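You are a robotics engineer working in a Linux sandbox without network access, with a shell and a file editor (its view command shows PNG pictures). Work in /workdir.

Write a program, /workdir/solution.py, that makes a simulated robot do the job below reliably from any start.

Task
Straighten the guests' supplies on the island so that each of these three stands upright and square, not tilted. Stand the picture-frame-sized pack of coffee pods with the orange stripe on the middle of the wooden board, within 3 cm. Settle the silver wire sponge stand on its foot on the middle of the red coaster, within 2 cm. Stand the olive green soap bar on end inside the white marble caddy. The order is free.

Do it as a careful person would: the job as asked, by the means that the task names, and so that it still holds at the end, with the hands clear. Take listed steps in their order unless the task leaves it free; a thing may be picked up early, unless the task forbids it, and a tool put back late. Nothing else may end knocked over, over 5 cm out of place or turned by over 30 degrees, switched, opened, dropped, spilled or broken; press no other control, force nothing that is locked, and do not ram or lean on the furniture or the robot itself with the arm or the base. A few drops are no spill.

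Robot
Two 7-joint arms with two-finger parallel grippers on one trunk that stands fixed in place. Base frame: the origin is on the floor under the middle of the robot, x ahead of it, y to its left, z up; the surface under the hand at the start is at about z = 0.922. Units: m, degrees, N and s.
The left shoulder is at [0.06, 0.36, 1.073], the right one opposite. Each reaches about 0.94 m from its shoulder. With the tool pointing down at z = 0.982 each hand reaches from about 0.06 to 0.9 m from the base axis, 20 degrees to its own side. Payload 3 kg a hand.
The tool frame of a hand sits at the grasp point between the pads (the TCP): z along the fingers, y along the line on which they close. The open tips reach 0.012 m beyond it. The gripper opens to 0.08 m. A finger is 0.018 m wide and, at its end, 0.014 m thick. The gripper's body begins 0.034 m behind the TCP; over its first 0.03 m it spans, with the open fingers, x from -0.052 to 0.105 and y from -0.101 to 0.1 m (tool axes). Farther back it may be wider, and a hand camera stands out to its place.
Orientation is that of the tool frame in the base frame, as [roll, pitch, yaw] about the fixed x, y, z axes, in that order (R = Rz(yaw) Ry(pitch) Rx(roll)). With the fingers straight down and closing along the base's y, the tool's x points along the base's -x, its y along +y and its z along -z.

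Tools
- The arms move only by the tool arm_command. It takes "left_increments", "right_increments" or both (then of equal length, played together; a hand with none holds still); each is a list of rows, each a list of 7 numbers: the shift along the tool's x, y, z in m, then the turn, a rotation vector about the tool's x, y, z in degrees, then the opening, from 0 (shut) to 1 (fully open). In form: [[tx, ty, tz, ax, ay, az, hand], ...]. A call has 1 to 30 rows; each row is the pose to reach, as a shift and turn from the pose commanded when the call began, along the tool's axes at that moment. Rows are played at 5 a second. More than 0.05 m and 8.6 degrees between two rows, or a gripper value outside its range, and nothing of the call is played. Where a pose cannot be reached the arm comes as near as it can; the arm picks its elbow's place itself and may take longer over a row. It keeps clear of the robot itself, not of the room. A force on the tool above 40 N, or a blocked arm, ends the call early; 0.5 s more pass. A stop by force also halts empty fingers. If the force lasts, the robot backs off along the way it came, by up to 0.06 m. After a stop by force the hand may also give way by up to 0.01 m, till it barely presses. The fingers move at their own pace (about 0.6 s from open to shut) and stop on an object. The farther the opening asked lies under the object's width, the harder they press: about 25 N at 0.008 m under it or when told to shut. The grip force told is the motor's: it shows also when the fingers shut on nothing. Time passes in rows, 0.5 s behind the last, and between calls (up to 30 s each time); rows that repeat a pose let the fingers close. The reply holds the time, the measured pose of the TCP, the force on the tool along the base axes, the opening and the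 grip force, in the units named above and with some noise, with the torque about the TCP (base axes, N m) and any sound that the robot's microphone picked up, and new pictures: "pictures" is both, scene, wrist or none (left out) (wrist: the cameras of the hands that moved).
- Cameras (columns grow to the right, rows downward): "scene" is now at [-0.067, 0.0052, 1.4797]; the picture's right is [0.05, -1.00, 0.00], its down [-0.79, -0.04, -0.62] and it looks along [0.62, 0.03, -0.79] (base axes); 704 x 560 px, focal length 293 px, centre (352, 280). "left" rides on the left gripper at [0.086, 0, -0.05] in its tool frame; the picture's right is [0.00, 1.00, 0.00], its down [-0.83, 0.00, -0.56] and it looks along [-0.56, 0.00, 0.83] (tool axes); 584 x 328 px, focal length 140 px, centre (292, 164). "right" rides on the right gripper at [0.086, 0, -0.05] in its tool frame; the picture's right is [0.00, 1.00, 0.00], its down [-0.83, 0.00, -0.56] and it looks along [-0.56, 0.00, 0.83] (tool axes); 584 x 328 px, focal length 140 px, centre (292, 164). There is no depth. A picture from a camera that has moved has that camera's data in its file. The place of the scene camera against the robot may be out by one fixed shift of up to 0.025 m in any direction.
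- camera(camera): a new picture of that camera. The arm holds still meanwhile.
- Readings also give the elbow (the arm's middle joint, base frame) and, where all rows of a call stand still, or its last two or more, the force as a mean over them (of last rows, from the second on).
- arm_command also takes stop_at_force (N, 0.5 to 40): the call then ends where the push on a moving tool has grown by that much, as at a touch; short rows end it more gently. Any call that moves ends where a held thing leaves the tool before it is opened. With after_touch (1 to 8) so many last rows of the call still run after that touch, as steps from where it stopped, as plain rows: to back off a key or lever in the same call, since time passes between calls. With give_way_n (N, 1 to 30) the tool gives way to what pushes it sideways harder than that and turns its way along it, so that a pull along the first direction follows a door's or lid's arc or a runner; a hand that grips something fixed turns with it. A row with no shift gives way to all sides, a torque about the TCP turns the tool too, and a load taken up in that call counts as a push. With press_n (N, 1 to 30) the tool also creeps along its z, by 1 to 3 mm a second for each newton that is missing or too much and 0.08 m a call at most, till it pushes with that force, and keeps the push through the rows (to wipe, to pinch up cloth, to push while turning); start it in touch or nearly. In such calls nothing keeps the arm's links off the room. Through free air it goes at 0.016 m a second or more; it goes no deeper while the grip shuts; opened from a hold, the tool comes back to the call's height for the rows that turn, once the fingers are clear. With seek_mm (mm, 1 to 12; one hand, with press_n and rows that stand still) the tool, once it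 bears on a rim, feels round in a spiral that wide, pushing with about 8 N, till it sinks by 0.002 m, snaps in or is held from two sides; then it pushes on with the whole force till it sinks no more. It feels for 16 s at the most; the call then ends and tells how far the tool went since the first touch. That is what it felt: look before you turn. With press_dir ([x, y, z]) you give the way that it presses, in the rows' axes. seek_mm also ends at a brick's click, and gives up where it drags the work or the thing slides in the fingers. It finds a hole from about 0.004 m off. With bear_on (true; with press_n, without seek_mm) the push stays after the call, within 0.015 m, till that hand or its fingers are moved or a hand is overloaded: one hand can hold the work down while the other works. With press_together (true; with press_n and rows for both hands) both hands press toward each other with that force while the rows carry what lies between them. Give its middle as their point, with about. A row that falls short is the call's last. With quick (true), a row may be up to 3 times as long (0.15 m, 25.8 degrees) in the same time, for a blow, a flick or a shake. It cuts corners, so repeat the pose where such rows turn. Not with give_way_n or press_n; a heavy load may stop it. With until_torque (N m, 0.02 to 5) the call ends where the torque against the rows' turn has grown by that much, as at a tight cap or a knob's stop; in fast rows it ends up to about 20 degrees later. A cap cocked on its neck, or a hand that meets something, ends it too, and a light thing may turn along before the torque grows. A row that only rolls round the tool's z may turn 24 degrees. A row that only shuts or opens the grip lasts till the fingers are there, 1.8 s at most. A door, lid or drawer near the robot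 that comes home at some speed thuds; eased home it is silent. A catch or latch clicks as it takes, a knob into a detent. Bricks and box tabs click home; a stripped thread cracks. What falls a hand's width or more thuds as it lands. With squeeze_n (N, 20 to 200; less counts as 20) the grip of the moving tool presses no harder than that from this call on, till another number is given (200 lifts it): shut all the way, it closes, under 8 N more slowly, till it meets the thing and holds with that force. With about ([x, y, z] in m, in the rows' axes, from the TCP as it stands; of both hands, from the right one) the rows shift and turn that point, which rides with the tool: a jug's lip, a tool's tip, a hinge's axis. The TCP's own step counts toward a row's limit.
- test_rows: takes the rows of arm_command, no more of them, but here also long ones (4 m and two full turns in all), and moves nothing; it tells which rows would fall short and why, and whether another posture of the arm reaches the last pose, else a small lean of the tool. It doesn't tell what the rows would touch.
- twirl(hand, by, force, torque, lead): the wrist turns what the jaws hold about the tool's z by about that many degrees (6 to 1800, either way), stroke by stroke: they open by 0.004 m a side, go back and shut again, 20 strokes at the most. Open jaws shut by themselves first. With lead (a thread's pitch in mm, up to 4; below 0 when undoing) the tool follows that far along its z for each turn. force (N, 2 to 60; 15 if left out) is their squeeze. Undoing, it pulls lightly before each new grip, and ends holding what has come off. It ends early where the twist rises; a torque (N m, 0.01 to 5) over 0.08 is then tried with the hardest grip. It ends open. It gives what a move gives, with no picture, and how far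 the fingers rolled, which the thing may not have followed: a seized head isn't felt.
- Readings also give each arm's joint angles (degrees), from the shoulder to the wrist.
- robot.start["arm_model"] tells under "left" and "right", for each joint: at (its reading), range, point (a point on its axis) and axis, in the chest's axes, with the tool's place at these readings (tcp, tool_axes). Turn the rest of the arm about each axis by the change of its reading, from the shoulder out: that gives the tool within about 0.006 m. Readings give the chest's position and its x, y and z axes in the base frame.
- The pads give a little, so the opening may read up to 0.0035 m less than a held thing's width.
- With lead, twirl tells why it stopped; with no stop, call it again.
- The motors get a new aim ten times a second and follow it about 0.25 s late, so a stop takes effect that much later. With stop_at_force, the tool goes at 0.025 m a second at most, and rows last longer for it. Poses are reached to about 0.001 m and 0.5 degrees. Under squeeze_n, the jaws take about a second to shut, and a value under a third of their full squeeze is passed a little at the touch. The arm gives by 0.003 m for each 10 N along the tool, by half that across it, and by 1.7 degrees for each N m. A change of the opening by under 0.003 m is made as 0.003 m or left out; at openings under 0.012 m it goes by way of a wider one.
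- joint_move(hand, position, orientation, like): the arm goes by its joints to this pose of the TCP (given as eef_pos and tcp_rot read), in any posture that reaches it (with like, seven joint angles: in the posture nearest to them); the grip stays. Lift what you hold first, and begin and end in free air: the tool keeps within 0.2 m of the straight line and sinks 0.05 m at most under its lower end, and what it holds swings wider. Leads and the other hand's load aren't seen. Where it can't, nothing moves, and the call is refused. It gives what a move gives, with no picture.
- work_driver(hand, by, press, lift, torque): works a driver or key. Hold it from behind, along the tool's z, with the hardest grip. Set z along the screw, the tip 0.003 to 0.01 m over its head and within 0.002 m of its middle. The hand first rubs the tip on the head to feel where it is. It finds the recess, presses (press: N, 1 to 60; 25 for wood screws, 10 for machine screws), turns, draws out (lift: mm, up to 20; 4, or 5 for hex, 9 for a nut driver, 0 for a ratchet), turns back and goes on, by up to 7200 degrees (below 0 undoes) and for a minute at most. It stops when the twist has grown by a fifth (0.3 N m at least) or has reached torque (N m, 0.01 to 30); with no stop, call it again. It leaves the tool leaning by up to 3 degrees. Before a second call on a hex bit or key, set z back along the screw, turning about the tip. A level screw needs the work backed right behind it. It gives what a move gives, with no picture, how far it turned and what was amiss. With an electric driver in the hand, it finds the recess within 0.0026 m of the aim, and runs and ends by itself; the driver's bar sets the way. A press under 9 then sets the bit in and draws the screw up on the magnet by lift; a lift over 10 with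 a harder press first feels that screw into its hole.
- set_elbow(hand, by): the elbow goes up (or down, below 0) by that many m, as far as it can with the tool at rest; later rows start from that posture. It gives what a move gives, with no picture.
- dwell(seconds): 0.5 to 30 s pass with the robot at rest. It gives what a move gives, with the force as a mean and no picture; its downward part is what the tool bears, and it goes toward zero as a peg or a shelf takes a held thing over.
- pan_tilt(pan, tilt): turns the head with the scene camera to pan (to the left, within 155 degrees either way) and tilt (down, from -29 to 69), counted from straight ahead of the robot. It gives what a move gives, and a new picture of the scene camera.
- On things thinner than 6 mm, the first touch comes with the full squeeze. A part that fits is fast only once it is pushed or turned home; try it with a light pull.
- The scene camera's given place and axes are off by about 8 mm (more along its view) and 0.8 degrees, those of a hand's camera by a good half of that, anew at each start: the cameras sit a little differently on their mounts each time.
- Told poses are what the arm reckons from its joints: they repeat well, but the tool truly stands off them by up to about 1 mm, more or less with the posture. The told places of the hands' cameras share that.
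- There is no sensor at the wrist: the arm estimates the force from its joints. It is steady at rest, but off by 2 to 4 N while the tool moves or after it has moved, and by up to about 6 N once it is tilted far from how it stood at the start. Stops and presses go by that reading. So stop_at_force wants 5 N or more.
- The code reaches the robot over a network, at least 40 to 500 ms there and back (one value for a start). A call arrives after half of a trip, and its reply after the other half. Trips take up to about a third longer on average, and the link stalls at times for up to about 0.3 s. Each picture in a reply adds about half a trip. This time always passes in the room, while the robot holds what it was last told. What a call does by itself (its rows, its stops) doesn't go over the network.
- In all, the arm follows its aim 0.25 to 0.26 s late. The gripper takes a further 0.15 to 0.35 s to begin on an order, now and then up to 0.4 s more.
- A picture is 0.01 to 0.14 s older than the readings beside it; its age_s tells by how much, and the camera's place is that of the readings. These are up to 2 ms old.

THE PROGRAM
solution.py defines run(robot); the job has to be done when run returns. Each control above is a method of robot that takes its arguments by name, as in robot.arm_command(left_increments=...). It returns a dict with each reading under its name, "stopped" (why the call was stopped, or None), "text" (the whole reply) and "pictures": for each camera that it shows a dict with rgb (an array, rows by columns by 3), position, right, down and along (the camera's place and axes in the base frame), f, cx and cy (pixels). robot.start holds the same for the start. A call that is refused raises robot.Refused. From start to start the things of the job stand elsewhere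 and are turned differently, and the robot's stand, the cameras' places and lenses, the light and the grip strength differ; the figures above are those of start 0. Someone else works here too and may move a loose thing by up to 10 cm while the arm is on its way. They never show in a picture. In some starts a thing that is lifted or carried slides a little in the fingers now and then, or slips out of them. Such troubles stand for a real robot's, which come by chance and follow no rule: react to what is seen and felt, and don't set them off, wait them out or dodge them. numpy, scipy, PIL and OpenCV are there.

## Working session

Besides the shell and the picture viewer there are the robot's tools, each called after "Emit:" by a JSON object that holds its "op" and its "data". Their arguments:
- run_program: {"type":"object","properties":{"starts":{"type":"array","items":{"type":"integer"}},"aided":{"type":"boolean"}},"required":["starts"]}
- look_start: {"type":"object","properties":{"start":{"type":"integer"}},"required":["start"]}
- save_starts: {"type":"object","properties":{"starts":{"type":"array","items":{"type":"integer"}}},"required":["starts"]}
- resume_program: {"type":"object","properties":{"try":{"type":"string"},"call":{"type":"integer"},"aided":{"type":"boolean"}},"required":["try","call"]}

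Start 0 reads:
time_s: 0.0
left_eef_pos: [0.4953, 0.3195, 1.2518]
left_tcp_rot: [-179.9, 0.1, -179.9]
left_force: [0.0, 0.0, 0.0]
left_moment: [0.0, 0.0, 0.0]
left_opening: 0.0799
left_grip_force: 0.0
left_joint angles: [-0.8, -21.6, 4.8, 114.6, 1.8, 86.8, 3.7]
left_elbow: [0.0199, 0.353, 1.3969]
right_eef_pos: [0.5478, -0.1649, 1.1883]
right_tcp_rot: [179.9, -0.1, 179.9]
right_force: [0.0, 0.0, 0.0]
right_moment: [0.0, 0.0, 0.0]
right_opening: 0.0799
right_grip_force: 0.0
right_joint angles: [16.7, -6.7, 4.8, 109.0, 0.7, 77.8, 21.4]
right_elbow: [0.1011, -0.341, 1.3961]
chest position: [0.0, -0.0, 1.073]
chest axes: [[1.0, -0.0002, 0.0], [0.0002, 1.0, 0.0], [0.0, 0.0, 1.0]]
head pan, tilt: [3.1, 51.9]
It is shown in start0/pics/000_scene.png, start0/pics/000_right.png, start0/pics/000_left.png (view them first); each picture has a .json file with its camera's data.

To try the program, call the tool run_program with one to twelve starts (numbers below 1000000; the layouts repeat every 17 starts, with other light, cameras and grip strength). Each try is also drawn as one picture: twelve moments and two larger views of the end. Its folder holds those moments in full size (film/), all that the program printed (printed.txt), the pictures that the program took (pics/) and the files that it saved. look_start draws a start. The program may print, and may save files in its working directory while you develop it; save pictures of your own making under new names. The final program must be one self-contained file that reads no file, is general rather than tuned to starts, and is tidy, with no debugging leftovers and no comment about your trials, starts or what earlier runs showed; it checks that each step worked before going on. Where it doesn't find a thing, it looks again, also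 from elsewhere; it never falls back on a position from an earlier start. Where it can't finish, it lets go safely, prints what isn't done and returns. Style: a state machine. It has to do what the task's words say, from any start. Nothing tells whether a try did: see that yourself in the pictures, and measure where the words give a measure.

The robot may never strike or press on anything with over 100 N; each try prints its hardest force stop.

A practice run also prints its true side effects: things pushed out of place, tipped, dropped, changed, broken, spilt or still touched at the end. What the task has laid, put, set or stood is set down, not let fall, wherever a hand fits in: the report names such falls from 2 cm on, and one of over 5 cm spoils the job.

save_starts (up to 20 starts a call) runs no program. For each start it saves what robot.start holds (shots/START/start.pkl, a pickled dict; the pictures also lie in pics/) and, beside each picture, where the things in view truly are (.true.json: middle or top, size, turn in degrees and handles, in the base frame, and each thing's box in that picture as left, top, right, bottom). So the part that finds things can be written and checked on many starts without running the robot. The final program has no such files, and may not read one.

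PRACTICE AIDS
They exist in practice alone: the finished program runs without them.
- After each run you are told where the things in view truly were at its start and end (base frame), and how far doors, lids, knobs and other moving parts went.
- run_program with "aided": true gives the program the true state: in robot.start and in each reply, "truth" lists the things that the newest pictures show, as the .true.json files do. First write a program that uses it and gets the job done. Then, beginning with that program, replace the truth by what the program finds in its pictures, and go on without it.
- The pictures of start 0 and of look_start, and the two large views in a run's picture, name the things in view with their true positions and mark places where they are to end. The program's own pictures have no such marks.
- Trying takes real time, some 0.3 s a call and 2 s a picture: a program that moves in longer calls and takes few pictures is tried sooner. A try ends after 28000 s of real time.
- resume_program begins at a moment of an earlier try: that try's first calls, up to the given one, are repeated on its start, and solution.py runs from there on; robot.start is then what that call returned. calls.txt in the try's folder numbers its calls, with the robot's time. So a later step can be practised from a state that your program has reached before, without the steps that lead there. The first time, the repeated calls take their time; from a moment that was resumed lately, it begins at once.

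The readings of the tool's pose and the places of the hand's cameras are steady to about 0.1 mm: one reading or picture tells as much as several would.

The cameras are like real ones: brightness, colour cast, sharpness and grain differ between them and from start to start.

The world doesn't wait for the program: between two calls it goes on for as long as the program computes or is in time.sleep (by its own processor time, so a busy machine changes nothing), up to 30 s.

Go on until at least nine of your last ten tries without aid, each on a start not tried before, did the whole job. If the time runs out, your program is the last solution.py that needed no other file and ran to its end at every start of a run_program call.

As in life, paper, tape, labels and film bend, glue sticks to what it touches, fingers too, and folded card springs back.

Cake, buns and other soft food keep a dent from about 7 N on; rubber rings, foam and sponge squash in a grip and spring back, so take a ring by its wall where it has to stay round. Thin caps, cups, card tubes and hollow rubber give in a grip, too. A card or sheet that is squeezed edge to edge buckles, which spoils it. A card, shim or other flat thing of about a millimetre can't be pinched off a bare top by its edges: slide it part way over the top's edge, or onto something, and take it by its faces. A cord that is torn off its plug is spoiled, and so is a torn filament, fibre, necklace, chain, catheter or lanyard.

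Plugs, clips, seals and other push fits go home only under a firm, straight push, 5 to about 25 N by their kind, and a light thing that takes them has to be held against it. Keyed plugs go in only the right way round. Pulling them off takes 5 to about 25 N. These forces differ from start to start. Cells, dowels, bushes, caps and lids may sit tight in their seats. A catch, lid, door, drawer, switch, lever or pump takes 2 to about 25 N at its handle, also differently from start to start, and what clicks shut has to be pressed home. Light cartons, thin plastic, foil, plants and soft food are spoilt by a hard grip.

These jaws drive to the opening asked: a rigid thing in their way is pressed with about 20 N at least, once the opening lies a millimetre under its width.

```bash
cd /workdir; ls -laR . | head -50; cat start0/pics/*.json; nproc; free -g; python3 -c "import numpy, scipy, cv2, PIL; print(numpy.__version__, scipy.__version__, cv2.__version__, PIL.__version__)"; pip list 2>/dev/null
```

```text
.:
total 16
drwxr-xr-x  4 agent agent 4096 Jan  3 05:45 .
drwxr-xr-x 22 root  root  4096 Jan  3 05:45 ..
drwxr-xr-x  2 agent agent 4096 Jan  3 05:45 pics
drwxr-xr-x  3 agent agent 4096 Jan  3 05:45 start0

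./pics:
total 8
drwxr-xr-x 2 agent agent 4096 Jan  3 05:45 .
drwxr-xr-x 4 agent agent 4096 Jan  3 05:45 ..

./start0:
total 12
drwxr-xr-x 3 agent agent 4096 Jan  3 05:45 .
drwxr-xr-x 4 agent agent 4096 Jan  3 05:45 ..
drwxr-xr-x 2 agent agent 4096 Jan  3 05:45 pics

./start0/pics:
total 1196
drwxr-xr-x 2 agent agent   4096 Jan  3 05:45 .
drwxr-xr-x 3 agent agent   4096 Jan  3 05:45 ..
-rw-r--r-- 1 agent agent    193 Jan  1  1970 000_left.json
-rw-r--r-- 1 agent agent 316056 Jan  1  1970 000_left.png
-rw-r--r-- 1 agent agent    196 Jan  1  1970 000_right.json
-rw-r--r-- 1 agent agent 294717 Jan  1  1970 000_right.png
-rw-r--r-- 1 agent agent    198 Jan  1  1970 000_scene.json
-rw-r--r-- 1 agent agent 588940 Jan  1  1970 000_scene.png
{"position": [0.4089, 0.3187, 1.3019], "right": [-0.003, 1.0, -0.0002], "down": [0.8261, 0.0026, 0.5635], "along": [0.5635, 0.0015, -0.8261], "f": 139.7, "cx": 292.0, "cy": 164.0, "age_s": 0.1}{"position": [0.4619, -0.1665, 1.2396], "right": [0.0007, 1.0, 0.0021], "down": [0.8282, -0.0018, 0.5604], "along": [0.5604, 0.0014, -0.8282], "f": 139.7, "cx": 292.0, "cy": 164.0, "age_s": 0.106}{"position": [-0.067, 0.0052, 1.4797], "right": [0.0539, -0.9985, 0.0], "down": [-0.7856, -0.0424, -0.6173], "along": [0.6164, 0.0333, -0.7868], "f": 293.4, "cx": 352.0, "cy": 280.0, "age_s": 0.102}2
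               total        used        free      shared  buff/cache   available
Mem:               3           0           3           0           0           3
Swap:              0           0           0
2.3.5 1.16.1 4.12.0 12.3.0
```

View /workdir/start0/pics/000_scene.png

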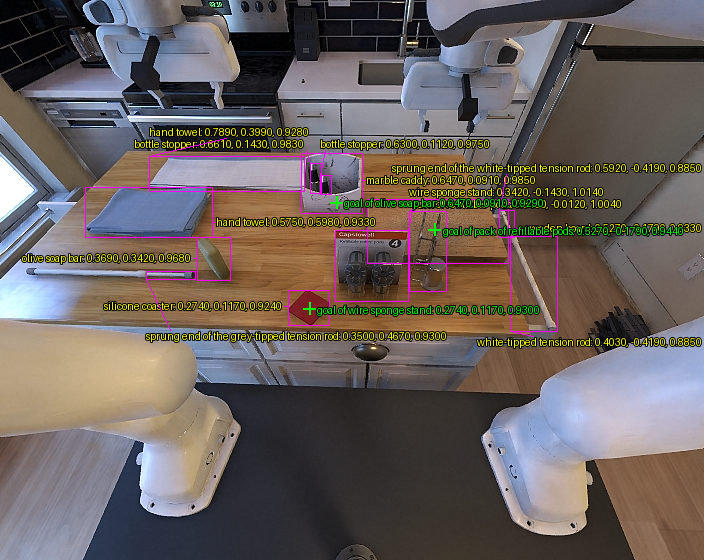

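View /workdir/start0/pics/000_right.png

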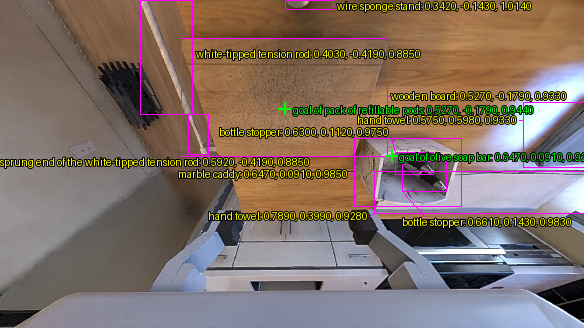

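View /workdir/start0/pics/000_left.png

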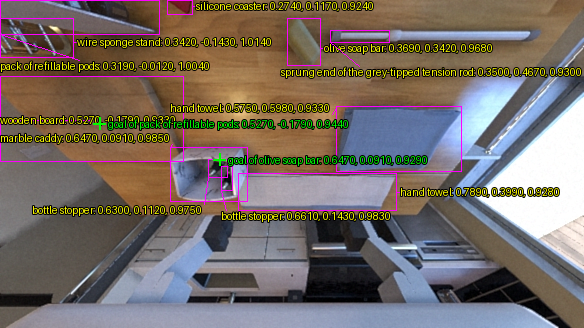

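Emit:
{"op": "save_starts", "data": {"starts": [0,1,2,3,4,5,6,7,8,9,10,11,12,13,14,15,16]}}

```text
shots/0: start.pkl, pics/000_scene.true.json, pics/000_right.true.json, pics/000_left.true.json
shots/1: start.pkl, pics/000_scene.true.json, pics/000_right.true.json, pics/000_left.true.json
shots/2: start.pkl, pics/000_scene.true.json, pics/000_right.true.json, pics/000_left.true.json
shots/3: start.pkl, pics/000_scene.true.json, pics/000_right.true.json, pics/000_left.true.json
shots/4: start.pkl, pics/000_scene.true.json, pics/000_right.true.json, pics/000_left.true.json
shots/5: start.pkl, pics/000_scene.true.json, pics/000_right.true.json, pics/000_left.true.json
shots/6: start.pkl, pics/000_scene.true.json, pics/000_right.true.json, pics/000_left.true.json
shots/7: start.pkl, pics/000_scene.true.json, pics/000_right.true.json, pics/000_left.true.json
shots/8: start.pkl, pics/000_scene.true.json, pics/000_right.true.json, pics/000_left.true.json
shots/9: start.pkl, pics/000_scene.true.json, pics/000_right.true.json, pics/000_left.true.json
shots/10: start.pkl, pics/000_scene.true.json, pics/000_right.true.json, pics/000_left.true.json
shots/11: start.pkl, pics/000_scene.true.json, pics/000_right.true.json, pics/000_left.true.json
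shots/12: start.pkl, pics/000_scene.true.json, pics/000_right.true.json, pics/000_left.true.json
shots/13: start.pkl, pics/000_scene.true.json, pics/000_right.true.json, pics/000_left.true.json
shots/14: start.pkl, pics/000_scene.true.json, pics/000_right.true.json, pics/000_left.true.json
shots/15: start.pkl, pics/000_scene.true.json, pics/000_right.true.json, pics/000_left.true.json
shots/16: start.pkl, pics/000_scene.true.json, pics/000_right.true.json, pics/000_left.true.json
```

```bash
cd /workdir; ls shots/0 shots/0/pics; cat shots/0/pics/000_scene.true.json; python3 -c "
import pickle
d=pickle.load(open('shots/0/start.pkl','rb'))
for k,v in d.items():
    if k=='pictures':
        for c,p in v.items(): print(c,{a:(b if a!='rgb' else b.shape) for a,b in p.items()})
    else: print(k,repr(v))
"
```

```text
shots/0:
pics
start.pkl

shots/0/pics:
000_left.json
000_left.png
000_left.true.json
000_right.json
000_right.png
000_right.true.json
000_scene.json
000_scene.png
000_scene.true.json
{"time_s": 0.0, "things": [{"name": "pack of refillable pods", "centre": [0.319, -0.012, 1.004], "size": [0.138, 0.052, 0.164], "yaw": -90.0, "tilt": 0, "foot_top_z": [0.922, 1.086], "box": [335, 230, 408, 301]}, {"name": "serving board", "top": [0.527, -0.179, 0.944], "size": [0.313, 0.198], "yaw": -90.0}, {"name": "wire sponge stand", "centre": [0.342, -0.143, 1.014], "size": [0.079, 0.077, 0.185], "yaw": -13.0, "tilt": 0, "foot_top_z": [0.922, 1.107], "box": [409, 211, 446, 291]}, {"name": "silicone coaster", "centre": [0.274, 0.117, 0.924], "size": [0.068, 0.068, 0.005], "yaw": -32.0, "tilt": 0, "foot_top_z": [0.922, 0.927], "box": [288, 290, 329, 325]}, {"name": "olive soap bar", "centre": [0.369, 0.342, 0.968], "size": [0.062, 0.028, 0.092], "yaw": -136.0, "tilt": 0, "foot_top_z":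 [0.922, 1.014], "box": [197, 237, 230, 280]}, {"name": "marble caddy well", "top": [0.647, 0.091, 0.929], "size": [0.136, 0.074], "yaw": -90.0}, {"name": "wooden board", "centre": [0.527, -0.179, 0.933], "size": [0.34, 0.22, 0.022], "yaw": -90.0, "tilt": 0, "foot_top_z": [0.922, 0.944], "box": [367, 199, 508, 263]}, {"name": "marble caddy", "centre": [0.647, 0.091, 0.985], "size": [0.16, 0.096, 0.126], "yaw": -90.0, "tilt": 0, "foot_top_z": [0.922, 1.048], "box": [301, 153, 362, 213]}, {"name": "bottle stopper", "centre": [0.63, 0.112, 0.975], "size": [0.03, 0.03, 0.092], "yaw": -96.0, "tilt": 0, "foot_top_z": [0.929, 1.021], "box": [320, 175, 331, 194]}, {"name": "bottle stopper", "centre": [0.661, 0.143, 0.983], "size": [0.03, 0.03, 0.108], "yaw": -96.0, "tilt": 0, "foot_top_z": [0.929, 1.037], "box": [310, 163, 321, 193]}, {"name": "sprung end of the grey-tipped tension rod", "centre": [0.35, 0.467, 0.93], "moves": "slides", "axis": [0.0, 1.0, 0.0], "now": -0.0, "shut_open": [0.0, 0.05], "box": [146, 271, 195, 279]}, {"name": "sprung end of the white-tipped tension rod", "centre": [0.592, -0.419, 0.885], "moves": "slides", "axis": [-1.0, 0.0, 0.0], "now": -0.0, "shut_open": [0.0, 0.05], "box": [499, 210, 514, 237]}, {"name": "white-tipped tension rod", "centre": [0.403, -0.419, 0.885], "size": [0.289, 0.017, 0.017], "yaw": 0.0, "tilt": 15, "foot_top_z": [0.875, 0.896], "box": [510, 236, 557, 331]}, {"name": "hand towel", "centre": [0.575, 0.598, 0.933], "corners": [[0.667, 0.465, 0.925], [0.665, 0.726, 0.939], [0.492, 0.74, 0.941], [0.487, 0.46, 0.925]], "top_z": 0.954, "own_corners": [[0.487, 0.46, 0.925], [0.494, 0.457, 0.93], [0.501, 0.459, 0.936], [0.488, 0.475, 0.941]], "lies_open": 0.26, "box": [85, 187, 212, 237]}, {"name": "hand towel", "centre": [0.789, 0.399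, 0.928], "corners": [[0.881, 0.124, 0.927], [0.883, 0.681, 0.925], [0.705, 0.676, 0.925], [0.701, 0.117, 0.925]], "top_z": 0.935, "own_corners": [[0.701, 0.117, 0.925], [0.704, 0.117, 0.931], [0.707, 0.674, 0.931], [0.705, 0.676, 0.925]], "lies_open": 0.53, "box": [149, 156, 304, 191]}]}stopped None
text 'time_s: 0.0\nleft_eef_pos: [0.4953, 0.3195, 1.2518]\nleft_tcp_rot: [-179.9, 0.1, -179.9]\nleft_force: [0.0, 0.0, 0.0]\nleft_moment: [0.0, 0.0, 0.0]\nleft_opening: 0.0799\nleft_grip_force: 0.0\nleft_joint angles: [-0.8, -21.6, 4.8, 114.6, 1.8, 86.8, 3.7]\nleft_elbow: [0.0199, 0.353, 1.3969]\nright_eef_pos: [0.5478, -0.1649, 1.1883]\nright_tcp_rot: [179.9, -0.1, 179.9]\nright_force: [0.0, 0.0, 0.0]\nright_moment: [0.0, 0.0, 0.0]\nright_opening: 0.0799\nright_grip_force: 0.0\nright_joint angles: [16.7, -6.7, 4.8, 109.0, 0.7, 77.8, 21.4]\nright_elbow: [0.1011, -0.341, 1.3961]\nchest position: [0.0, -0.0, 1.073]\nchest axes: [[1.0, -0.0002, 0.0], [0.0002, 1.0, 0.0], [0.0, 0.0, 1.0]]\nhead pan, tilt: [3.1, 51.9]'
time_s 0.0
left_eef_pos [0.4953, 0.3195, 1.2518]
left_tcp_rot [-179.9, 0.1, -179.9]
left_force [0.0, 0.0, 0.0]
left_moment [0.0, 0.0, 0.0]
left_opening 0.0799
left_grip_force 0.0
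left_joint angles [-0.8, -21.6, 4.8, 114.6, 1.8, 86.8, 3.7]
left_elbow [0.0199, 0.353, 1.3969]
right_eef_pos [0.5478, -0.1649, 1.1883]
right_tcp_rot [179.9, -0.1, 179.9]
right_force [0.0, 0.0, 0.0]
right_moment [0.0, 0.0, 0.0]
right_opening 0.0799
right_grip_force 0.0
right_joint angles [16.7, -6.7, 4.8, 109.0, 0.7, 77.8, 21.4]
right_elbow [0.1011, -0.341, 1.3961]
chest position [0.0, -0.0, 1.073]
chest axes [[1.0, -0.0002, 0.0], [0.0002, 1.0, 0.0], [0.0, 0.0, 1.0]]
head pan, tilt [3.1, 51.9]
scene {'position': array([-0.067 ,  0.0052,  1.4797]), 'right': array([ 0.0539, -0.9985,  0.    ]), 'down': array([-0.7856, -0.0424, -0.6173]), 'along': array([ 0.6164,  0.0333, -0.7868]), 'f': 293.4, 'cx': 352.0, 'cy': 280.0, 'age_s': 0.102, 'rgb': (560, 704, 3)}
right {'position': array([ 0.4619, -0.1665,  1.2396]), 'right': array([7.0e-04, 1.0e+00, 2.1e-03]), 'down': array([ 0.8282, -0.0018,  0.5604]), 'along': array([ 0.5604,  0.0014, -0.8282]), 'f': 139.7, 'cx': 292.0, 'cy': 164.0, 'age_s': 0.106, 'rgb': (328, 584, 3)}
left {'position': array([0.4089, 0.3187, 1.3019]), 'right': array([-3.e-03,  1.e+00, -2.e-04]), 'down': array([0.8261, 0.0026, 0.5635]), 'along': array([ 0.5635,  0.0015, -0.8261]), 'f': 139.7, 'cx': 292.0, 'cy': 164.0, 'age_s': 0.1, 'rgb': (328, 584, 3)}
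arm_model {'left': {'at': [-0.76, -21.61, 4.82, 114.62, 1.85, 86.82, 3.74], 'range': [[-164.0, 164.0], [-99.0, 99.0], [-164.0, 164.0], [6.0, 174.0], [-164.0, 164.0], [-33.0, 179.0], [-209.0, 119.0]], 'point': [[0.06, 0.36, 0.0], [0.06, 0.36, 0.0], [-0.0564, 0.3584, 0.2938], [0.0202, 0.3525, 0.3241], [0.4071, 0.3254, 0.3858], [0.4071, 0.3254, 0.3858], [0.4951, 0.3197, 0.279]], 'axis': [[0.0, 0.0, -1.0], [-0.0133, 0.9999, 0.0], [0.3682, 0.0049, -0.9297], [0.0649, 0.9974, 0.031], [-0.9966, 0.0632, 0.0537], [0.0632, 0.998, -0.0012], [-0.0018, 0.0013, 1.0]], 'slides': [False, False, False, False, False, False, False], 'tcp': [0.4953, 0.3196, 0.179], 'tool_axes': [[-1.0, -0.0021, -0.0018], [-0.0021, 1.0, -0.0013], [0.0018, -0.0013, -1.0]]}, 'right': {'at': [16.65, -6.75, 4.8, 109.01, 0.69, 77.8, 21.37], 'range': [[-164.0, 164.0], [-99.0, 99.0], [-164.0, 164.0], [6.0, 174.0], [-164.0, 164.0], [-33.0, 179.0], [-209.0, 119.0]], 'point': [[0.06, -0.36, 0.0], [0.06, -0.36, 0.0], [0.0244, -0.3706, 0.3138], [0.1007, -0.3406, 0.3235], [0.4663, -0.1972, 0.3223], [0.4663, -0.1972, 0.3223], [0.5481, -0.1651, 0.2152]], 'axis': [[0.0, 0.0, 1.0], [-0.2866, 0.9581, 0.0], [-0.1125, -0.0337, 0.9931], [-0.3652, 0.9309, -0.0098], [0.9104, 0.3549, -0.2129], [-0.3628, 0.9319, 0.0019], [-0.0021, 0.0012, -1.0]], 'slides': [False, False, False, False, False, False, False], 'tcp': [0.5479, -0.165, 0.1152], 'tool_axes': [[-1.0, 0.0018, 0.0021], [0.0018, 1.0, 0.0012], [-0.0021, 0.0012, -1.0]]}}
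```

```bash
cd /workdir; mkdir -p dev; cat > dev/ls.py <<'E'
import json,pickle,numpy as np
for s in range(17):
    d=pickle.load(open(f'shots/{s}/start.pkl','rb'))
    print('---',s,d['left_eef_pos'],d['left_tcp_rot'],d['right_eef_pos'],d['right_tcp_rot'],d['head pan, tilt'],d['pictures']['scene']['position'],d['pictures']['scene']['f'],d['pictures']['left']['f'],d['chest position'])
    T={}
    for c in ['left','right','scene']:
        for t in json.load(open(f'shots/{s}/pics/000_{c}.true.json'))['things']:
            T[(t['name'],str(t.get('centre',t.get('top'))))]=t
    for k,t in sorted(T.items()):
        if 'sprung' in t['name']: continue
        print('  ',t['name'],t.get('centre',t.get('top')),t.get('size'),t.get('yaw'),t.get('tilt'),t.get('foot_top_z'))
E
python3 dev/ls.py
python3 -c "
from PIL import Image
for k in range(3):
    im=Image.new('RGB',(704*3,400*2))
    for i in range(6):
        s=k*6+i
        if s<17: im.paste(Image.open(f'shots/{s}/pics/000_scene.png').crop((0,0,704,400)),((i%3)*704,(i//3)*400))
    im.save(f'dev/m{k}.png')
"
```

```text
--- 0 [0.4953, 0.3195, 1.2518] [-179.9, 0.1, -179.9] [0.5478, -0.1649, 1.1883] [179.9, -0.1, 179.9] [3.1, 51.9] [-0.067   0.0052  1.4797] 293.4 139.7 [0.0, -0.0, 1.073]
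   bottle stopper [0.63, 0.112, 0.975] [0.03, 0.03, 0.092] -96.0 0 [0.929, 1.021]
   bottle stopper [0.661, 0.143, 0.983] [0.03, 0.03, 0.108] -96.0 0 [0.929, 1.037]
   hand towel [0.575, 0.598, 0.933] None None None None
   hand towel [0.789, 0.399, 0.928] None None None None
   marble caddy [0.647, 0.091, 0.985] [0.16, 0.096, 0.126] -90.0 0 [0.922, 1.048]
   marble caddy well [0.647, 0.091, 0.929] [0.136, 0.074] -90.0 None None
   olive soap bar [0.369, 0.342, 0.968] [0.062, 0.028, 0.092] -136.0 0 [0.922, 1.014]
   pack of refillable pods [0.319, -0.012, 1.004] [0.138, 0.052, 0.164] -90.0 0 [0.922, 1.086]
   serving board [0.527, -0.179, 0.944] [0.313, 0.198] -90.0 None None
   silicone coaster [0.274, 0.117, 0.924] [0.068, 0.068, 0.005] -32.0 0 [0.922, 0.927]
   white-tipped tension rod [0.403, -0.419, 0.885] [0.289, 0.017, 0.017] 0.0 15 [0.875, 0.896]
   wire sponge stand [0.342, -0.143, 1.014] [0.079, 0.077, 0.185] -13.0 0 [0.922, 1.107]
   wooden board [0.527, -0.179, 0.933] [0.34, 0.22, 0.022] -90.0 0 [0.922, 0.944]
--- 1 [0.4403, 0.4009, 1.2675] [180.0, -0.1, 180.0] [0.568, -0.0632, 1.2532] [180.0, 0.0, 180.0] [6.2, 50.1] [-0.0649  0.0108  1.4827] 267.7 139.7 [-0.0002, 0.0, 1.0729]
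   bottle stopper [0.63, 0.162, 0.975] [0.03, 0.03, 0.092] -96.0 0 [0.929, 1.021]
   bottle stopper [0.661, 0.193, 0.983] [0.03, 0.03, 0.108] -96.0 0 [0.929, 1.037]
   hand towel [0.575, 0.648, 0.933] None None None None
   marble caddy [0.647, 0.141, 0.985] [0.16, 0.096, 0.126] -90.0 0 [0.922, 1.048]
   marble caddy well [0.647, 0.141, 0.929] [0.136, 0.074] -90.0 None None
   olive soap bar [0.441, 0.299, 0.968] [0.062, 0.028, 0.092] -166.0 0 [0.922, 1.014]
   pack of refillable pods [0.391, 0.196, 1.004] [0.138, 0.052, 0.164] -90.0 0 [0.922, 1.086]
   serving board [0.556, -0.135, 0.944] [0.313, 0.198] -174.0 None None
   silicone coaster [0.301, 0.35, 0.924] [0.068, 0.068, 0.005] -142.0 0 [0.922, 0.927]
   wire sponge stand [0.306, 0.118, 1.014] [0.079, 0.077, 0.185] 6.0 0 [0.922, 1.107]
   wooden board [0.556, -0.135, 0.933] [0.34, 0.22, 0.022] -174.0 0 [0.922, 0.944]
--- 2 [0.5475, 0.2604, 1.2461] [-180.0, -0.1, 180.0] [0.5545, -0.2211, 1.2594] [-180.0, 0.0, -180.0] [-8.5, 44.4] [-0.0581 -0.0159  1.493 ] 276.9 139.7 [-0.0, 0.0001, 1.073]
   bottle stopper [0.58, 0.062, 0.975] [0.03, 0.03, 0.092] -96.0 0 [0.929, 1.021]
   bottle stopper [0.611, 0.093, 0.983] [0.03, 0.03, 0.108] -96.0 0 [0.929, 1.037]
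   hand towel [0.525, 0.548, 0.933] None None None None
   hand towel [0.739, 0.349, 0.928] None None None None
   marble caddy [0.597, 0.041, 0.985] [0.16, 0.096, 0.126] -90.0 0 [0.922, 1.048]
   marble caddy well [0.597, 0.041, 0.929] [0.136, 0.074] -90.0 None None
   olive soap bar [0.187, 0.18, 0.968] [0.062, 0.028, 0.092] -96.0 0 [0.922, 1.014]
   pack of refillable pods [0.49, 0.071, 1.004] [0.138, 0.052, 0.164] -90.0 0 [0.922, 1.086]
   serving board [0.426, -0.209, 0.944] [0.313, 0.198] -90.0 None None
   silicone coaster [0.37, 0.06, 0.924] [0.068, 0.068, 0.005] -35.0 0 [0.922, 0.927]
   wire sponge stand [0.236, -0.187, 1.014] [0.079, 0.077, 0.185] -132.0 0 [0.922, 1.107]
   wooden board [0.426, -0.209, 0.933] [0.34, 0.22, 0.022] -90.0 0 [0.922, 0.944]
--- 3 [0.4975, 0.3423, 1.1919] [180.0, 0.0, -180.0] [0.483, -0.0433, 1.1881] [180.0, -0.1, 179.8] [-7.4, 42.0] [-0.0549 -0.0142  1.4976] 302.2 139.7 [-0.0002, 0.0001, 1.0731]
   bottle stopper [0.58, 0.112, 0.975] [0.03, 0.03, 0.092] -96.0 0 [0.929, 1.021]
   bottle stopper [0.611, 0.143, 0.983] [0.03, 0.03, 0.108] -96.0 0 [0.929, 1.037]
   hand towel [0.525, 0.598, 0.933] None None None None
   hand towel [0.739, 0.399, 0.928] None None None None
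   marble caddy [0.597, 0.091, 0.985] [0.16, 0.096, 0.126] -90.0 0 [0.922, 1.048]
   marble caddy well [0.597, 0.091, 0.929] [0.136, 0.074] -90.0 None None
   olive soap bar [0.581, 0.372, 0.968] [0.062, 0.028, 0.092] 171.0 0 [0.922, 1.014]
   pack of refillable pods [0.474, 0.159, 1.004] [0.138, 0.052, 0.164] -90.0 0 [0.922, 1.086]
   right island drawer [0.331, -0.021, 0.784] None None None None
   serving board [0.481, -0.258, 0.944] [0.313, 0.198] -175.0 None None
   silicone coaster [0.28, 0.251, 0.924] [0.068, 0.068, 0.005] 85.0 0 [0.922, 0.927]
   wire sponge stand [0.27, 0.075, 1.014] [0.079, 0.077, 0.185] 39.0 0 [0.922, 1.107]
   wooden board [0.481, -0.258, 0.933] [0.34, 0.22, 0.022] -175.0 0 [0.922, 0.944]
--- 4 [0.5891, 0.2023, 1.2299] [-180.0, 0.0, 180.0] [0.6483, -0.2349, 1.2192] [180.0, 0.0, 180.0] [2.7, 53.0] [-0.0687  0.0046  1.4778] 271.2 139.7 [-0.0, -0.0, 1.0729]
   bottle stopper [0.63, 0.062, 0.975] [0.03, 0.03, 0.092] -96.0 0 [0.929, 1.021]
   bottle stopper [0.661, 0.093, 0.983] [0.03, 0.03, 0.108] -96.0 0 [0.929, 1.037]
   hand towel [0.789, 0.349, 0.928] None None None None
   marble caddy [0.647, 0.041, 0.985] [0.16, 0.096, 0.126] -90.0 0 [0.922, 1.048]
   marble caddy well [0.647, 0.041, 0.929] [0.136, 0.074] -90.0 None None
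   olive soap bar [0.39, 0.042, 0.968] [0.062, 0.028, 0.092] -7.0 0 [0.922, 1.014]
   pack of refillable pods [0.257, 0.123, 1.004] [0.138, 0.052, 0.164] -90.0 0 [0.922, 1.086]
   serving board [0.538, -0.26, 0.944] [0.313, 0.198] 88.0 None None
   silicone coaster [0.343, 0.271, 0.924] [0.068, 0.068, 0.005] -77.0 0 [0.922, 0.927]
   wire sponge stand [0.308, -0.18, 1.014] [0.079, 0.077, 0.185] -50.0 0 [0.922, 1.107]
   wooden board [0.538, -0.26, 0.933] [0.34, 0.22, 0.022] 88.0 0 [0.922, 0.944]
--- 5 [0.4343, 0.2865, 1.2065] [-180.0, -0.1, 179.9] [0.6199, -0.2199, 1.1716] [180.0, 0.1, -179.9] [5.1, 52.5] [-0.0681  0.0085  1.4788] 327.8 139.7 [-0.0, -0.0001, 1.073]
   bottle stopper [0.63, 0.062, 0.975] [0.03, 0.03, 0.092] -96.0 0 [0.929, 1.021]
   bottle stopper [0.661, 0.093, 0.983] [0.03, 0.03, 0.108] -96.0 0 [0.929, 1.037]
   grey-tipped tension rod [0.35, 0.605, 0.93] [0.289, 0.017, 0.017] -90.0 0 [0.922, 0.939]
   hand towel [0.575, 0.548, 0.933] None None None None
   marble caddy [0.647, 0.041, 0.985] [0.16, 0.096, 0.126] -90.0 0 [0.922, 1.048]
   marble caddy well [0.647, 0.041, 0.929] [0.136, 0.074] -90.0 None None
   olive soap bar [0.491, 0.362, 0.968] [0.062, 0.028, 0.092] -151.0 0 [0.922, 1.014]
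   pack of refillable pods [0.295, 0.176, 1.004] [0.138, 0.052, 0.164] -90.0 0 [0.922, 1.086]
   serving board [0.476, -0.209, 0.944] [0.313, 0.198] -90.0 None None
   silicone coaster [0.265, 0.045, 0.924] [0.068, 0.068, 0.005] 144.0 0 [0.922, 0.927]
   white-tipped tension rod [0.403, -0.469, 0.885] [0.289, 0.017, 0.017] 0.0 15 [0.875, 0.896]
   wire sponge stand [0.267, -0.165, 1.014] [0.079, 0.077, 0.185] 67.0 0 [0.922, 1.107]
   wooden board [0.476, -0.209, 0.933] [0.34, 0.22, 0.022] -90.0 0 [0.922, 0.944]
--- 6 [0.4223, 0.3055, 1.1868] [-180.0, 0.0, -180.0] [0.6423, -0.1665, 1.2348] [-180.0, 0.0, 180.0] [-4.8, 54.4] [-0.071  -0.0078  1.4754] 283.8 139.7 [-0.0, -0.0002, 1.0731]
   bottle stopper [0.579, 0.112, 0.975] [0.03, 0.03, 0.092] -96.0 0 [0.929, 1.021]
   bottle stopper [0.61, 0.143, 0.983] [0.03, 0.03, 0.108] -96.0 0 [0.929, 1.037]
   grey-tipped tension rod [0.3, 0.655, 0.93] [0.289, 0.017, 0.017] -90.0 0 [0.922, 0.939]
   hand towel [0.525, 0.599, 0.933] None None None None
   hand towel [0.739, 0.399, 0.928] None None None None
   marble caddy [0.596, 0.091, 0.985] [0.16, 0.096, 0.126] -90.0 0 [0.922, 1.048]
   marble caddy well [0.596, 0.091, 0.929] [0.136, 0.074] -90.0 None None
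   olive soap bar [0.352, 0.326, 0.968] [0.062, 0.028, 0.092] 101.0 0 [0.922, 1.014]
   pack of refillable pods [0.48, 0.255, 1.004] [0.138, 0.052, 0.164] -90.0 0 [0.922, 1.086]
   serving board [0.484, -0.187, 0.944] [0.313, 0.198] -84.0 None None
   silicone coaster [0.312, 0.076, 0.924] [0.068, 0.068, 0.005] 103.0 0 [0.922, 0.927]
   wire sponge stand [0.247, -0.15, 1.014] [0.079, 0.077, 0.185] -175.0 0 [0.922, 1.107]
   wooden board [0.484, -0.187, 0.933] [0.34, 0.22, 0.022] -84.0 0 [0.922, 0.944]
--- 7 [0.5441, 0.4295, 1.2046] [179.9, 0.0, 179.8] [0.5802, -0.0464, 1.2115] [-180.0, 0.0, 180.0] [8.1, 45.1] [-0.0587  0.015   1.4919] 265.1 139.7 [-0.0001, 0.0002, 1.073]
   bottle stopper [0.58, 0.112, 0.975] [0.03, 0.03, 0.092] -96.0 0 [0.929, 1.021]
   bottle stopper [0.611, 0.143, 0.983] [0.03, 0.03, 0.108] -96.0 0 [0.929, 1.037]
   grey-tipped tension rod [0.3, 0.655, 0.93] [0.289, 0.017, 0.017] -90.0 0 [0.922, 0.939]
   hand towel [0.525, 0.598, 0.933] None None None None
   hand towel [0.739, 0.399, 0.928] None None None None
   marble caddy [0.597, 0.091, 0.985] [0.16, 0.096, 0.126] -90.0 0 [0.922, 1.048]
   marble caddy well [0.597, 0.091, 0.929] [0.136, 0.074] -90.0 None None
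   olive soap bar [0.549, 0.378, 0.968] [0.062, 0.028, 0.092] 142.0 0 [0.922, 1.014]
   pack of refillable pods [0.357, 0.13, 1.004] [0.138, 0.052, 0.164] -90.0 0 [0.922, 1.086]
   serving board [0.437, -0.201, 0.944] [0.313, 0.198] 93.0 None None
   silicone coaster [0.271, 0.191, 0.924] [0.068, 0.068, 0.005] 157.0 0 [0.922, 0.927]
   wire sponge stand [0.215, 0.072, 1.014] [0.079, 0.077, 0.185] 51.0 0 [0.922, 1.107]
   wooden board [0.437, -0.201, 0.933] [0.34, 0.22, 0.022] 93.0 0 [0.922, 0.944]
--- 8 [0.5836, 0.2816, 1.2339] [180.0, 0.0, 180.0] [0.5742, -0.2376, 1.2057] [180.0, 0.0, 179.9] [0.2, 39.2] [-5.1000e-02  5.0000e-04  1.5031e+00] 352.1 139.7 [-0.0001, 0.0001, 1.0731]
   bottle stopper [0.679, 0.012, 0.975] [0.03, 0.03, 0.092] -96.0 0 [0.929, 1.021]
   bottle stopper [0.71, 0.043, 0.983] [0.03, 0.03, 0.108] -96.0 0 [0.929, 1.037]
   grey-tipped tension rod [0.4, 0.555, 0.93] [0.289, 0.017, 0.017] -90.0 0 [0.922, 0.939]
   hand towel [0.625, 0.499, 0.933] None None None None
   hand towel [0.839, 0.299, 0.928] None None None None
   marble caddy [0.696, -0.009, 0.985] [0.16, 0.096, 0.126] -90.0 0 [0.922, 1.048]
   marble caddy well [0.696, -0.009, 0.929] [0.136, 0.074] -90.0 None None
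   olive soap bar [0.331, 0.271, 0.968] [0.062, 0.028, 0.092] 48.0 0 [0.922, 1.014]
   pack of refillable pods [0.408, 0.143, 1.004] [0.138, 0.052, 0.164] -90.0 0 [0.922, 1.086]
   serving board [0.76, -0.238, 0.944] [0.313, 0.198] 174.0 None None
   silicone coaster [0.319, 0.065, 0.924] [0.068, 0.068, 0.005] -162.0 0 [0.922, 0.927]
   white-tipped tension rod [0.453, -0.519, 0.885] [0.289, 0.017, 0.017] 0.0 15 [0.875, 0.896]
   wire sponge stand [0.373, -0.128, 1.014] [0.079, 0.077, 0.185] -135.0 0 [0.922, 1.107]
   wooden board [0.76, -0.238, 0.933] [0.34, 0.22, 0.022] 174.0 0 [0.922, 0.944]
--- 9 [0.5057, 0.4736, 1.1812] [-179.9, 0.0, 179.8] [0.4825, 0.0519, 1.2688] [-180.0, 0.0, 180.0] [13.4, 48.3] [-0.0646  0.0237  1.4859] 294.8 139.7 [-0.0001, 0.0001, 1.073]
   bottle stopper [0.58, 0.162, 0.975] [0.03, 0.03, 0.092] -96.0 0 [0.929, 1.021]
   bottle stopper [0.611, 0.193, 0.983] [0.03, 0.03, 0.108] -96.0 0 [0.929, 1.037]
   grey-tipped tension rod [0.3, 0.705, 0.93] [0.289, 0.017, 0.017] -90.0 0 [0.922, 0.939]
   hand towel [0.525, 0.648, 0.933] None None None None
   hand towel [0.739, 0.449, 0.928] None None None None
   left island drawer [0.331, 0.588, 0.784] None None None None
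   marble caddy [0.597, 0.141, 0.985] [0.16, 0.096, 0.126] -90.0 0 [0.922, 1.048]
   marble caddy well [0.597, 0.141, 0.929] [0.136, 0.074] -90.0 None None
   olive soap bar [0.493, 0.384, 0.968] [0.062, 0.028, 0.092] 121.0 0 [0.922, 1.014]
   pack of refillable pods [0.363, 0.335, 1.004] [0.138, 0.052, 0.164] -90.0 0 [0.922, 1.086]
   serving board [0.402, -0.137, 0.944] [0.313, 0.198] -88.0 None None
   silicone coaster [0.236, 0.231, 0.924] [0.068, 0.068, 0.005] 124.0 0 [0.922, 0.927]
   wire sponge stand [0.369, 0.133, 1.014] [0.079, 0.077, 0.185] 139.0 0 [0.922, 1.107]
   wooden board [0.402, -0.137, 0.933] [0.34, 0.22, 0.022] -88.0 0 [0.922, 0.944]
--- 10 [0.5051, 0.1693, 1.1874] [-180.0, 0.0, 179.9] [0.5704, -0.2963, 1.2539] [-180.0, 0.1, 179.9] [-3.6, 44.1] [-0.0567 -0.0067  1.4936] 323.6 139.7 [0.0001, 0.0001, 1.073]
   bottle stopper [0.63, 0.062, 0.975] [0.03, 0.03, 0.092] -96.0 0 [0.929, 1.021]
   bottle stopper [0.661, 0.093, 0.983] [0.03, 0.03, 0.108] -96.0 0 [0.929, 1.037]
   hand towel [0.789, 0.349, 0.928] None None None None
   marble caddy [0.647, 0.041, 0.985] [0.16, 0.096, 0.126] -90.0 0 [0.922, 1.048]
   marble caddy well [0.647, 0.041, 0.929] [0.136, 0.074] -90.0 None None
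   olive soap bar [0.444, 0.281, 0.968] [0.062, 0.028, 0.092] 104.0 0 [0.922, 1.014]
   pack of refillable pods [0.54, 0.077, 1.004] [0.138, 0.052, 0.164] -90.0 0 [0.922, 1.086]
   serving board [0.611, -0.271, 0.944] [0.313, 0.198] 154.0 None None
   silicone coaster [0.436, 0.004, 0.924] [0.068, 0.068, 0.005] -149.0 0 [0.922, 0.927]
   white-tipped tension rod [0.403, -0.469, 0.885] [0.289, 0.017, 0.017] 0.0 15 [0.875, 0.896]
   wire sponge stand [0.259, -0.147, 1.014] [0.079, 0.077, 0.185] 98.0 0 [0.922, 1.107]
   wooden board [0.611, -0.271, 0.933] [0.34, 0.22, 0.022] 154.0 0 [0.922, 0.944]
--- 11 [0.5157, 0.3118, 1.1801] [-180.0, 0.1, -179.9] [0.5204, -0.1245, 1.2133] [-180.0, 0.0, 180.0] [1.6, 42.8] [-0.055   0.0031  1.4961] 271.6 139.7 [-0.0, 0.0, 1.0728]
   bottle stopper [0.58, 0.112, 0.975] [0.03, 0.03, 0.092] -96.0 0 [0.929, 1.021]
   bottle stopper [0.611, 0.143, 0.983] [0.03, 0.03, 0.108] -96.0 0 [0.929, 1.037]
   hand towel [0.525, 0.598, 0.933] None None None None
   hand towel [0.739, 0.399, 0.928] None None None None
   marble caddy [0.597, 0.091, 0.985] [0.16, 0.096, 0.126] -90.0 0 [0.922, 1.048]
   marble caddy well [0.597, 0.091, 0.929] [0.136, 0.074] -90.0 None None
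   olive soap bar [0.347, 0.059, 0.968] [0.062, 0.028, 0.092] -31.0 0 [0.922, 1.014]
   pack of refillable pods [0.206, 0.1, 1.004] [0.138, 0.052, 0.164] -90.0 0 [0.922, 1.086]
   serving board [0.479, -0.18, 0.944] [0.313, 0.198] 11.0 None None
   silicone coaster [0.286, 0.304, 0.924] [0.068, 0.068, 0.005] 117.0 0 [0.922, 0.927]
   wire sponge stand [0.223, -0.114, 1.014] [0.079, 0.077, 0.185] 70.0 0 [0.922, 1.107]
   wooden board [0.479, -0.18, 0.933] [0.34, 0.22, 0.022] 11.0 0 [0.922, 0.944]
--- 12 [0.4491, 0.2561, 1.1937] [-180.0, -0.1, -179.9] [0.58, -0.268, 1.1828] [180.0, 0.0, -180.0] [-3.3, 45.7] [-0.0587 -0.0061  1.4906] 314.5 139.7 [-0.0, 0.0, 1.0729]
   bottle stopper [0.729, 0.062, 0.975] [0.03, 0.03, 0.092] -96.0 0 [0.929, 1.021]
   bottle stopper [0.76, 0.093, 0.983] [0.03, 0.03, 0.108] -96.0 0 [0.929, 1.037]
   grey-tipped tension rod [0.45, 0.605, 0.93] [0.289, 0.017, 0.017] -90.0 0 [0.922, 0.939]
   marble caddy [0.746, 0.041, 0.985] [0.16, 0.096, 0.126] -90.0 0 [0.922, 1.048]
   olive soap bar [0.681, 0.172, 0.968] [0.062, 0.028, 0.092] 75.0 0 [0.922, 1.014]
   pack of refillable pods [0.599, 0.017, 1.004] [0.138, 0.052, 0.164] -90.0 0 [0.922, 1.086]
   serving board [0.696, -0.263, 0.944] [0.313, 0.198] 18.0 None None
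   silicone coaster [0.383, 0.23, 0.924] [0.068, 0.068, 0.005] -55.0 0 [0.922, 0.927]
   white-tipped tension rod [0.503, -0.469, 0.885] [0.289, 0.017, 0.017] 0.0 15 [0.875, 0.896]
   wire sponge stand [0.405, 0.003, 1.014] [0.079, 0.077, 0.185] 36.0 0 [0.922, 1.107]
   wooden board [0.696, -0.263, 0.933] [0.34, 0.22, 0.022] 18.0 0 [0.922, 0.944]
--- 13 [0.5154, 0.2213, 1.2675] [179.9, 0.0, 179.9] [0.5942, -0.2398, 1.1715] [-180.0, 0.0, -179.9] [1.2, 44.0] [-0.0564  0.0022  1.4938] 351.1 139.7 [0.0, 0.0, 1.0729]
   bottle stopper [0.629, 0.112, 0.975] [0.03, 0.03, 0.092] -96.0 0 [0.929, 1.021]
   bottle stopper [0.66, 0.143, 0.983] [0.03, 0.03, 0.108] -96.0 0 [0.929, 1.037]
   marble caddy [0.646, 0.091, 0.985] [0.16, 0.096, 0.126] -90.0 0 [0.922, 1.048]
   olive soap bar [0.311, 0.305, 0.968] [0.062, 0.028, 0.092] 150.0 0 [0.922, 1.014]
   pack of refillable pods [0.537, 0.114, 1.004] [0.138, 0.052, 0.164] -90.0 0 [0.922, 1.086]
   serving board [0.634, -0.181, 0.944] [0.313, 0.198] 157.0 None None
   silicone coaster [0.265, 0.09, 0.924] [0.068, 0.068, 0.005] -86.0 0 [0.922, 0.927]
   white-tipped tension rod [0.403, -0.419, 0.885] [0.289, 0.017, 0.017] 0.0 15 [0.875, 0.896]
   wire sponge stand [0.265, -0.252, 1.014] [0.079, 0.077, 0.185] -11.0 0 [0.922, 1.107]
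   wooden board [0.634, -0.181, 0.933] [0.34, 0.22, 0.022] 157.0 0 [0.922, 0.944]
--- 14 [0.4515, 0.3711, 1.2573] [180.0, 0.0, 180.0] [0.6039, -0.0632, 1.2154] [180.0, 0.0, 180.0] [-1.7, 44.3] [-0.0569 -0.0032  1.4932] 328.4 139.7 [-0.0, 0.0, 1.073]
   bottle stopper [0.629, 0.162, 0.975] [0.03, 0.03, 0.092] -96.0 0 [0.929, 1.021]
   bottle stopper [0.66, 0.193, 0.983] [0.03, 0.03, 0.108] -96.0 0 [0.929, 1.037]
   hand towel [0.575, 0.649, 0.933] None None None None
   marble caddy [0.646, 0.141, 0.985] [0.16, 0.096, 0.126] -90.0 0 [0.922, 1.048]
   marble caddy well [0.646, 0.141, 0.929] [0.136, 0.074] -90.0 None None
   olive soap bar [0.536, 0.121, 0.968] [0.062, 0.028, 0.092] -100.0 0 [0.922, 1.014]
   pack of refillable pods [0.394, 0.16, 1.004] [0.138, 0.052, 0.164] -90.0 0 [0.922, 1.086]
   serving board [0.527, -0.131, 0.944] [0.313, 0.198] -13.0 None None
   silicone coaster [0.429, 0.36, 0.924] [0.068, 0.068, 0.005] 87.0 0 [0.922, 0.927]
   wire sponge stand [0.271, 0.166, 1.014] [0.079, 0.077, 0.185] 171.0 0 [0.922, 1.107]
   wooden board [0.527, -0.131, 0.933] [0.34, 0.22, 0.022] -13.0 0 [0.922, 0.944]
--- 15 [0.5083, 0.4333, 1.2182] [-180.0, 0.1, 179.9] [0.5594, -0.1179, 1.2589] [-180.0, 0.0, 180.0] [12.1, 48.1] [-0.0639  0.0214  1.4862] 303.6 139.7 [-0.0001, -0.0001, 1.0731]
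   bottle stopper [0.58, 0.162, 0.975] [0.03, 0.03, 0.092] -96.0 0 [0.929, 1.021]
   bottle stopper [0.611, 0.193, 0.983] [0.03, 0.03, 0.108] -96.0 0 [0.929, 1.037]
   grey-tipped tension rod [0.3, 0.705, 0.93] [0.289, 0.017, 0.017] -90.0 0 [0.922, 0.939]
   hand towel [0.525, 0.648, 0.933] None None None None
   hand towel [0.739, 0.449, 0.928] None None None None
   marble caddy [0.597, 0.141, 0.985] [0.16, 0.096, 0.126] -90.0 0 [0.922, 1.048]
   marble caddy well [0.597, 0.141, 0.929] [0.136, 0.074] -90.0 None None
   olive soap bar [0.582, 0.301, 0.968] [0.062, 0.028, 0.092] 101.0 0 [0.922, 1.014]
   pack of refillable pods [0.321, 0.294, 1.004] [0.138, 0.052, 0.164] -90.0 0 [0.922, 1.086]
   serving board [0.426, -0.109, 0.944] [0.313, 0.198] -90.0 None None
   silicone coaster [0.385, 0.148, 0.924] [0.068, 0.068, 0.005] -31.0 0 [0.922, 0.927]
   wire sponge stand [0.236, -0.062, 1.014] [0.079, 0.077, 0.185] -123.0 0 [0.922, 1.107]
   wooden board [0.426, -0.109, 0.933] [0.34, 0.22, 0.022] -90.0 0 [0.922, 0.944]
--- 16 [0.5516, 0.3806, 1.1986] [180.0, -0.1, -180.0] [0.6327, -0.2148, 1.2098] [180.0, 0.0, -180.0] [-6.1, 45.3] [-0.0585 -0.0112  1.4914] 323.8 139.7 [-0.0, -0.0, 1.0732]
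   bottle stopper [0.579, 0.062, 0.975] [0.03, 0.03, 0.092] -96.0 0 [0.929, 1.021]
   bottle stopper [0.61, 0.093, 0.983] [0.03, 0.03, 0.108] -96.0 0 [0.929, 1.037]
   grey-tipped tension rod [0.3, 0.605, 0.93] [0.289, 0.017, 0.017] -90.0 0 [0.922, 0.939]
   hand towel [0.525, 0.549, 0.933] None None None None
   hand towel [0.739, 0.349, 0.928] None None None None
   marble caddy [0.596, 0.041, 0.985] [0.16, 0.096, 0.126] -90.0 0 [0.922, 1.048]
   marble caddy well [0.596, 0.041, 0.929] [0.136, 0.074] -90.0 None None
   olive soap bar [0.61, 0.225, 0.968] [0.062, 0.028, 0.092] -76.0 0 [0.922, 1.014]
   pack of refillable pods [0.44, 0.073, 1.004] [0.138, 0.052, 0.164] -90.0 0 [0.922, 1.086]
   serving board [0.411, -0.236, 0.944] [0.313, 0.198] 28.0 None None
   silicone coaster [0.244, 0.195, 0.924] [0.068, 0.068, 0.005] 173.0 0 [0.922, 0.927]
   wire sponge stand [0.355, 0.024, 1.014] [0.079, 0.077, 0.185] 3.0 0 [0.922, 1.107]
   wooden board [0.411, -0.236, 0.933] [0.34, 0.22, 0.022] 28.0 0 [0.922, 0.944]
```

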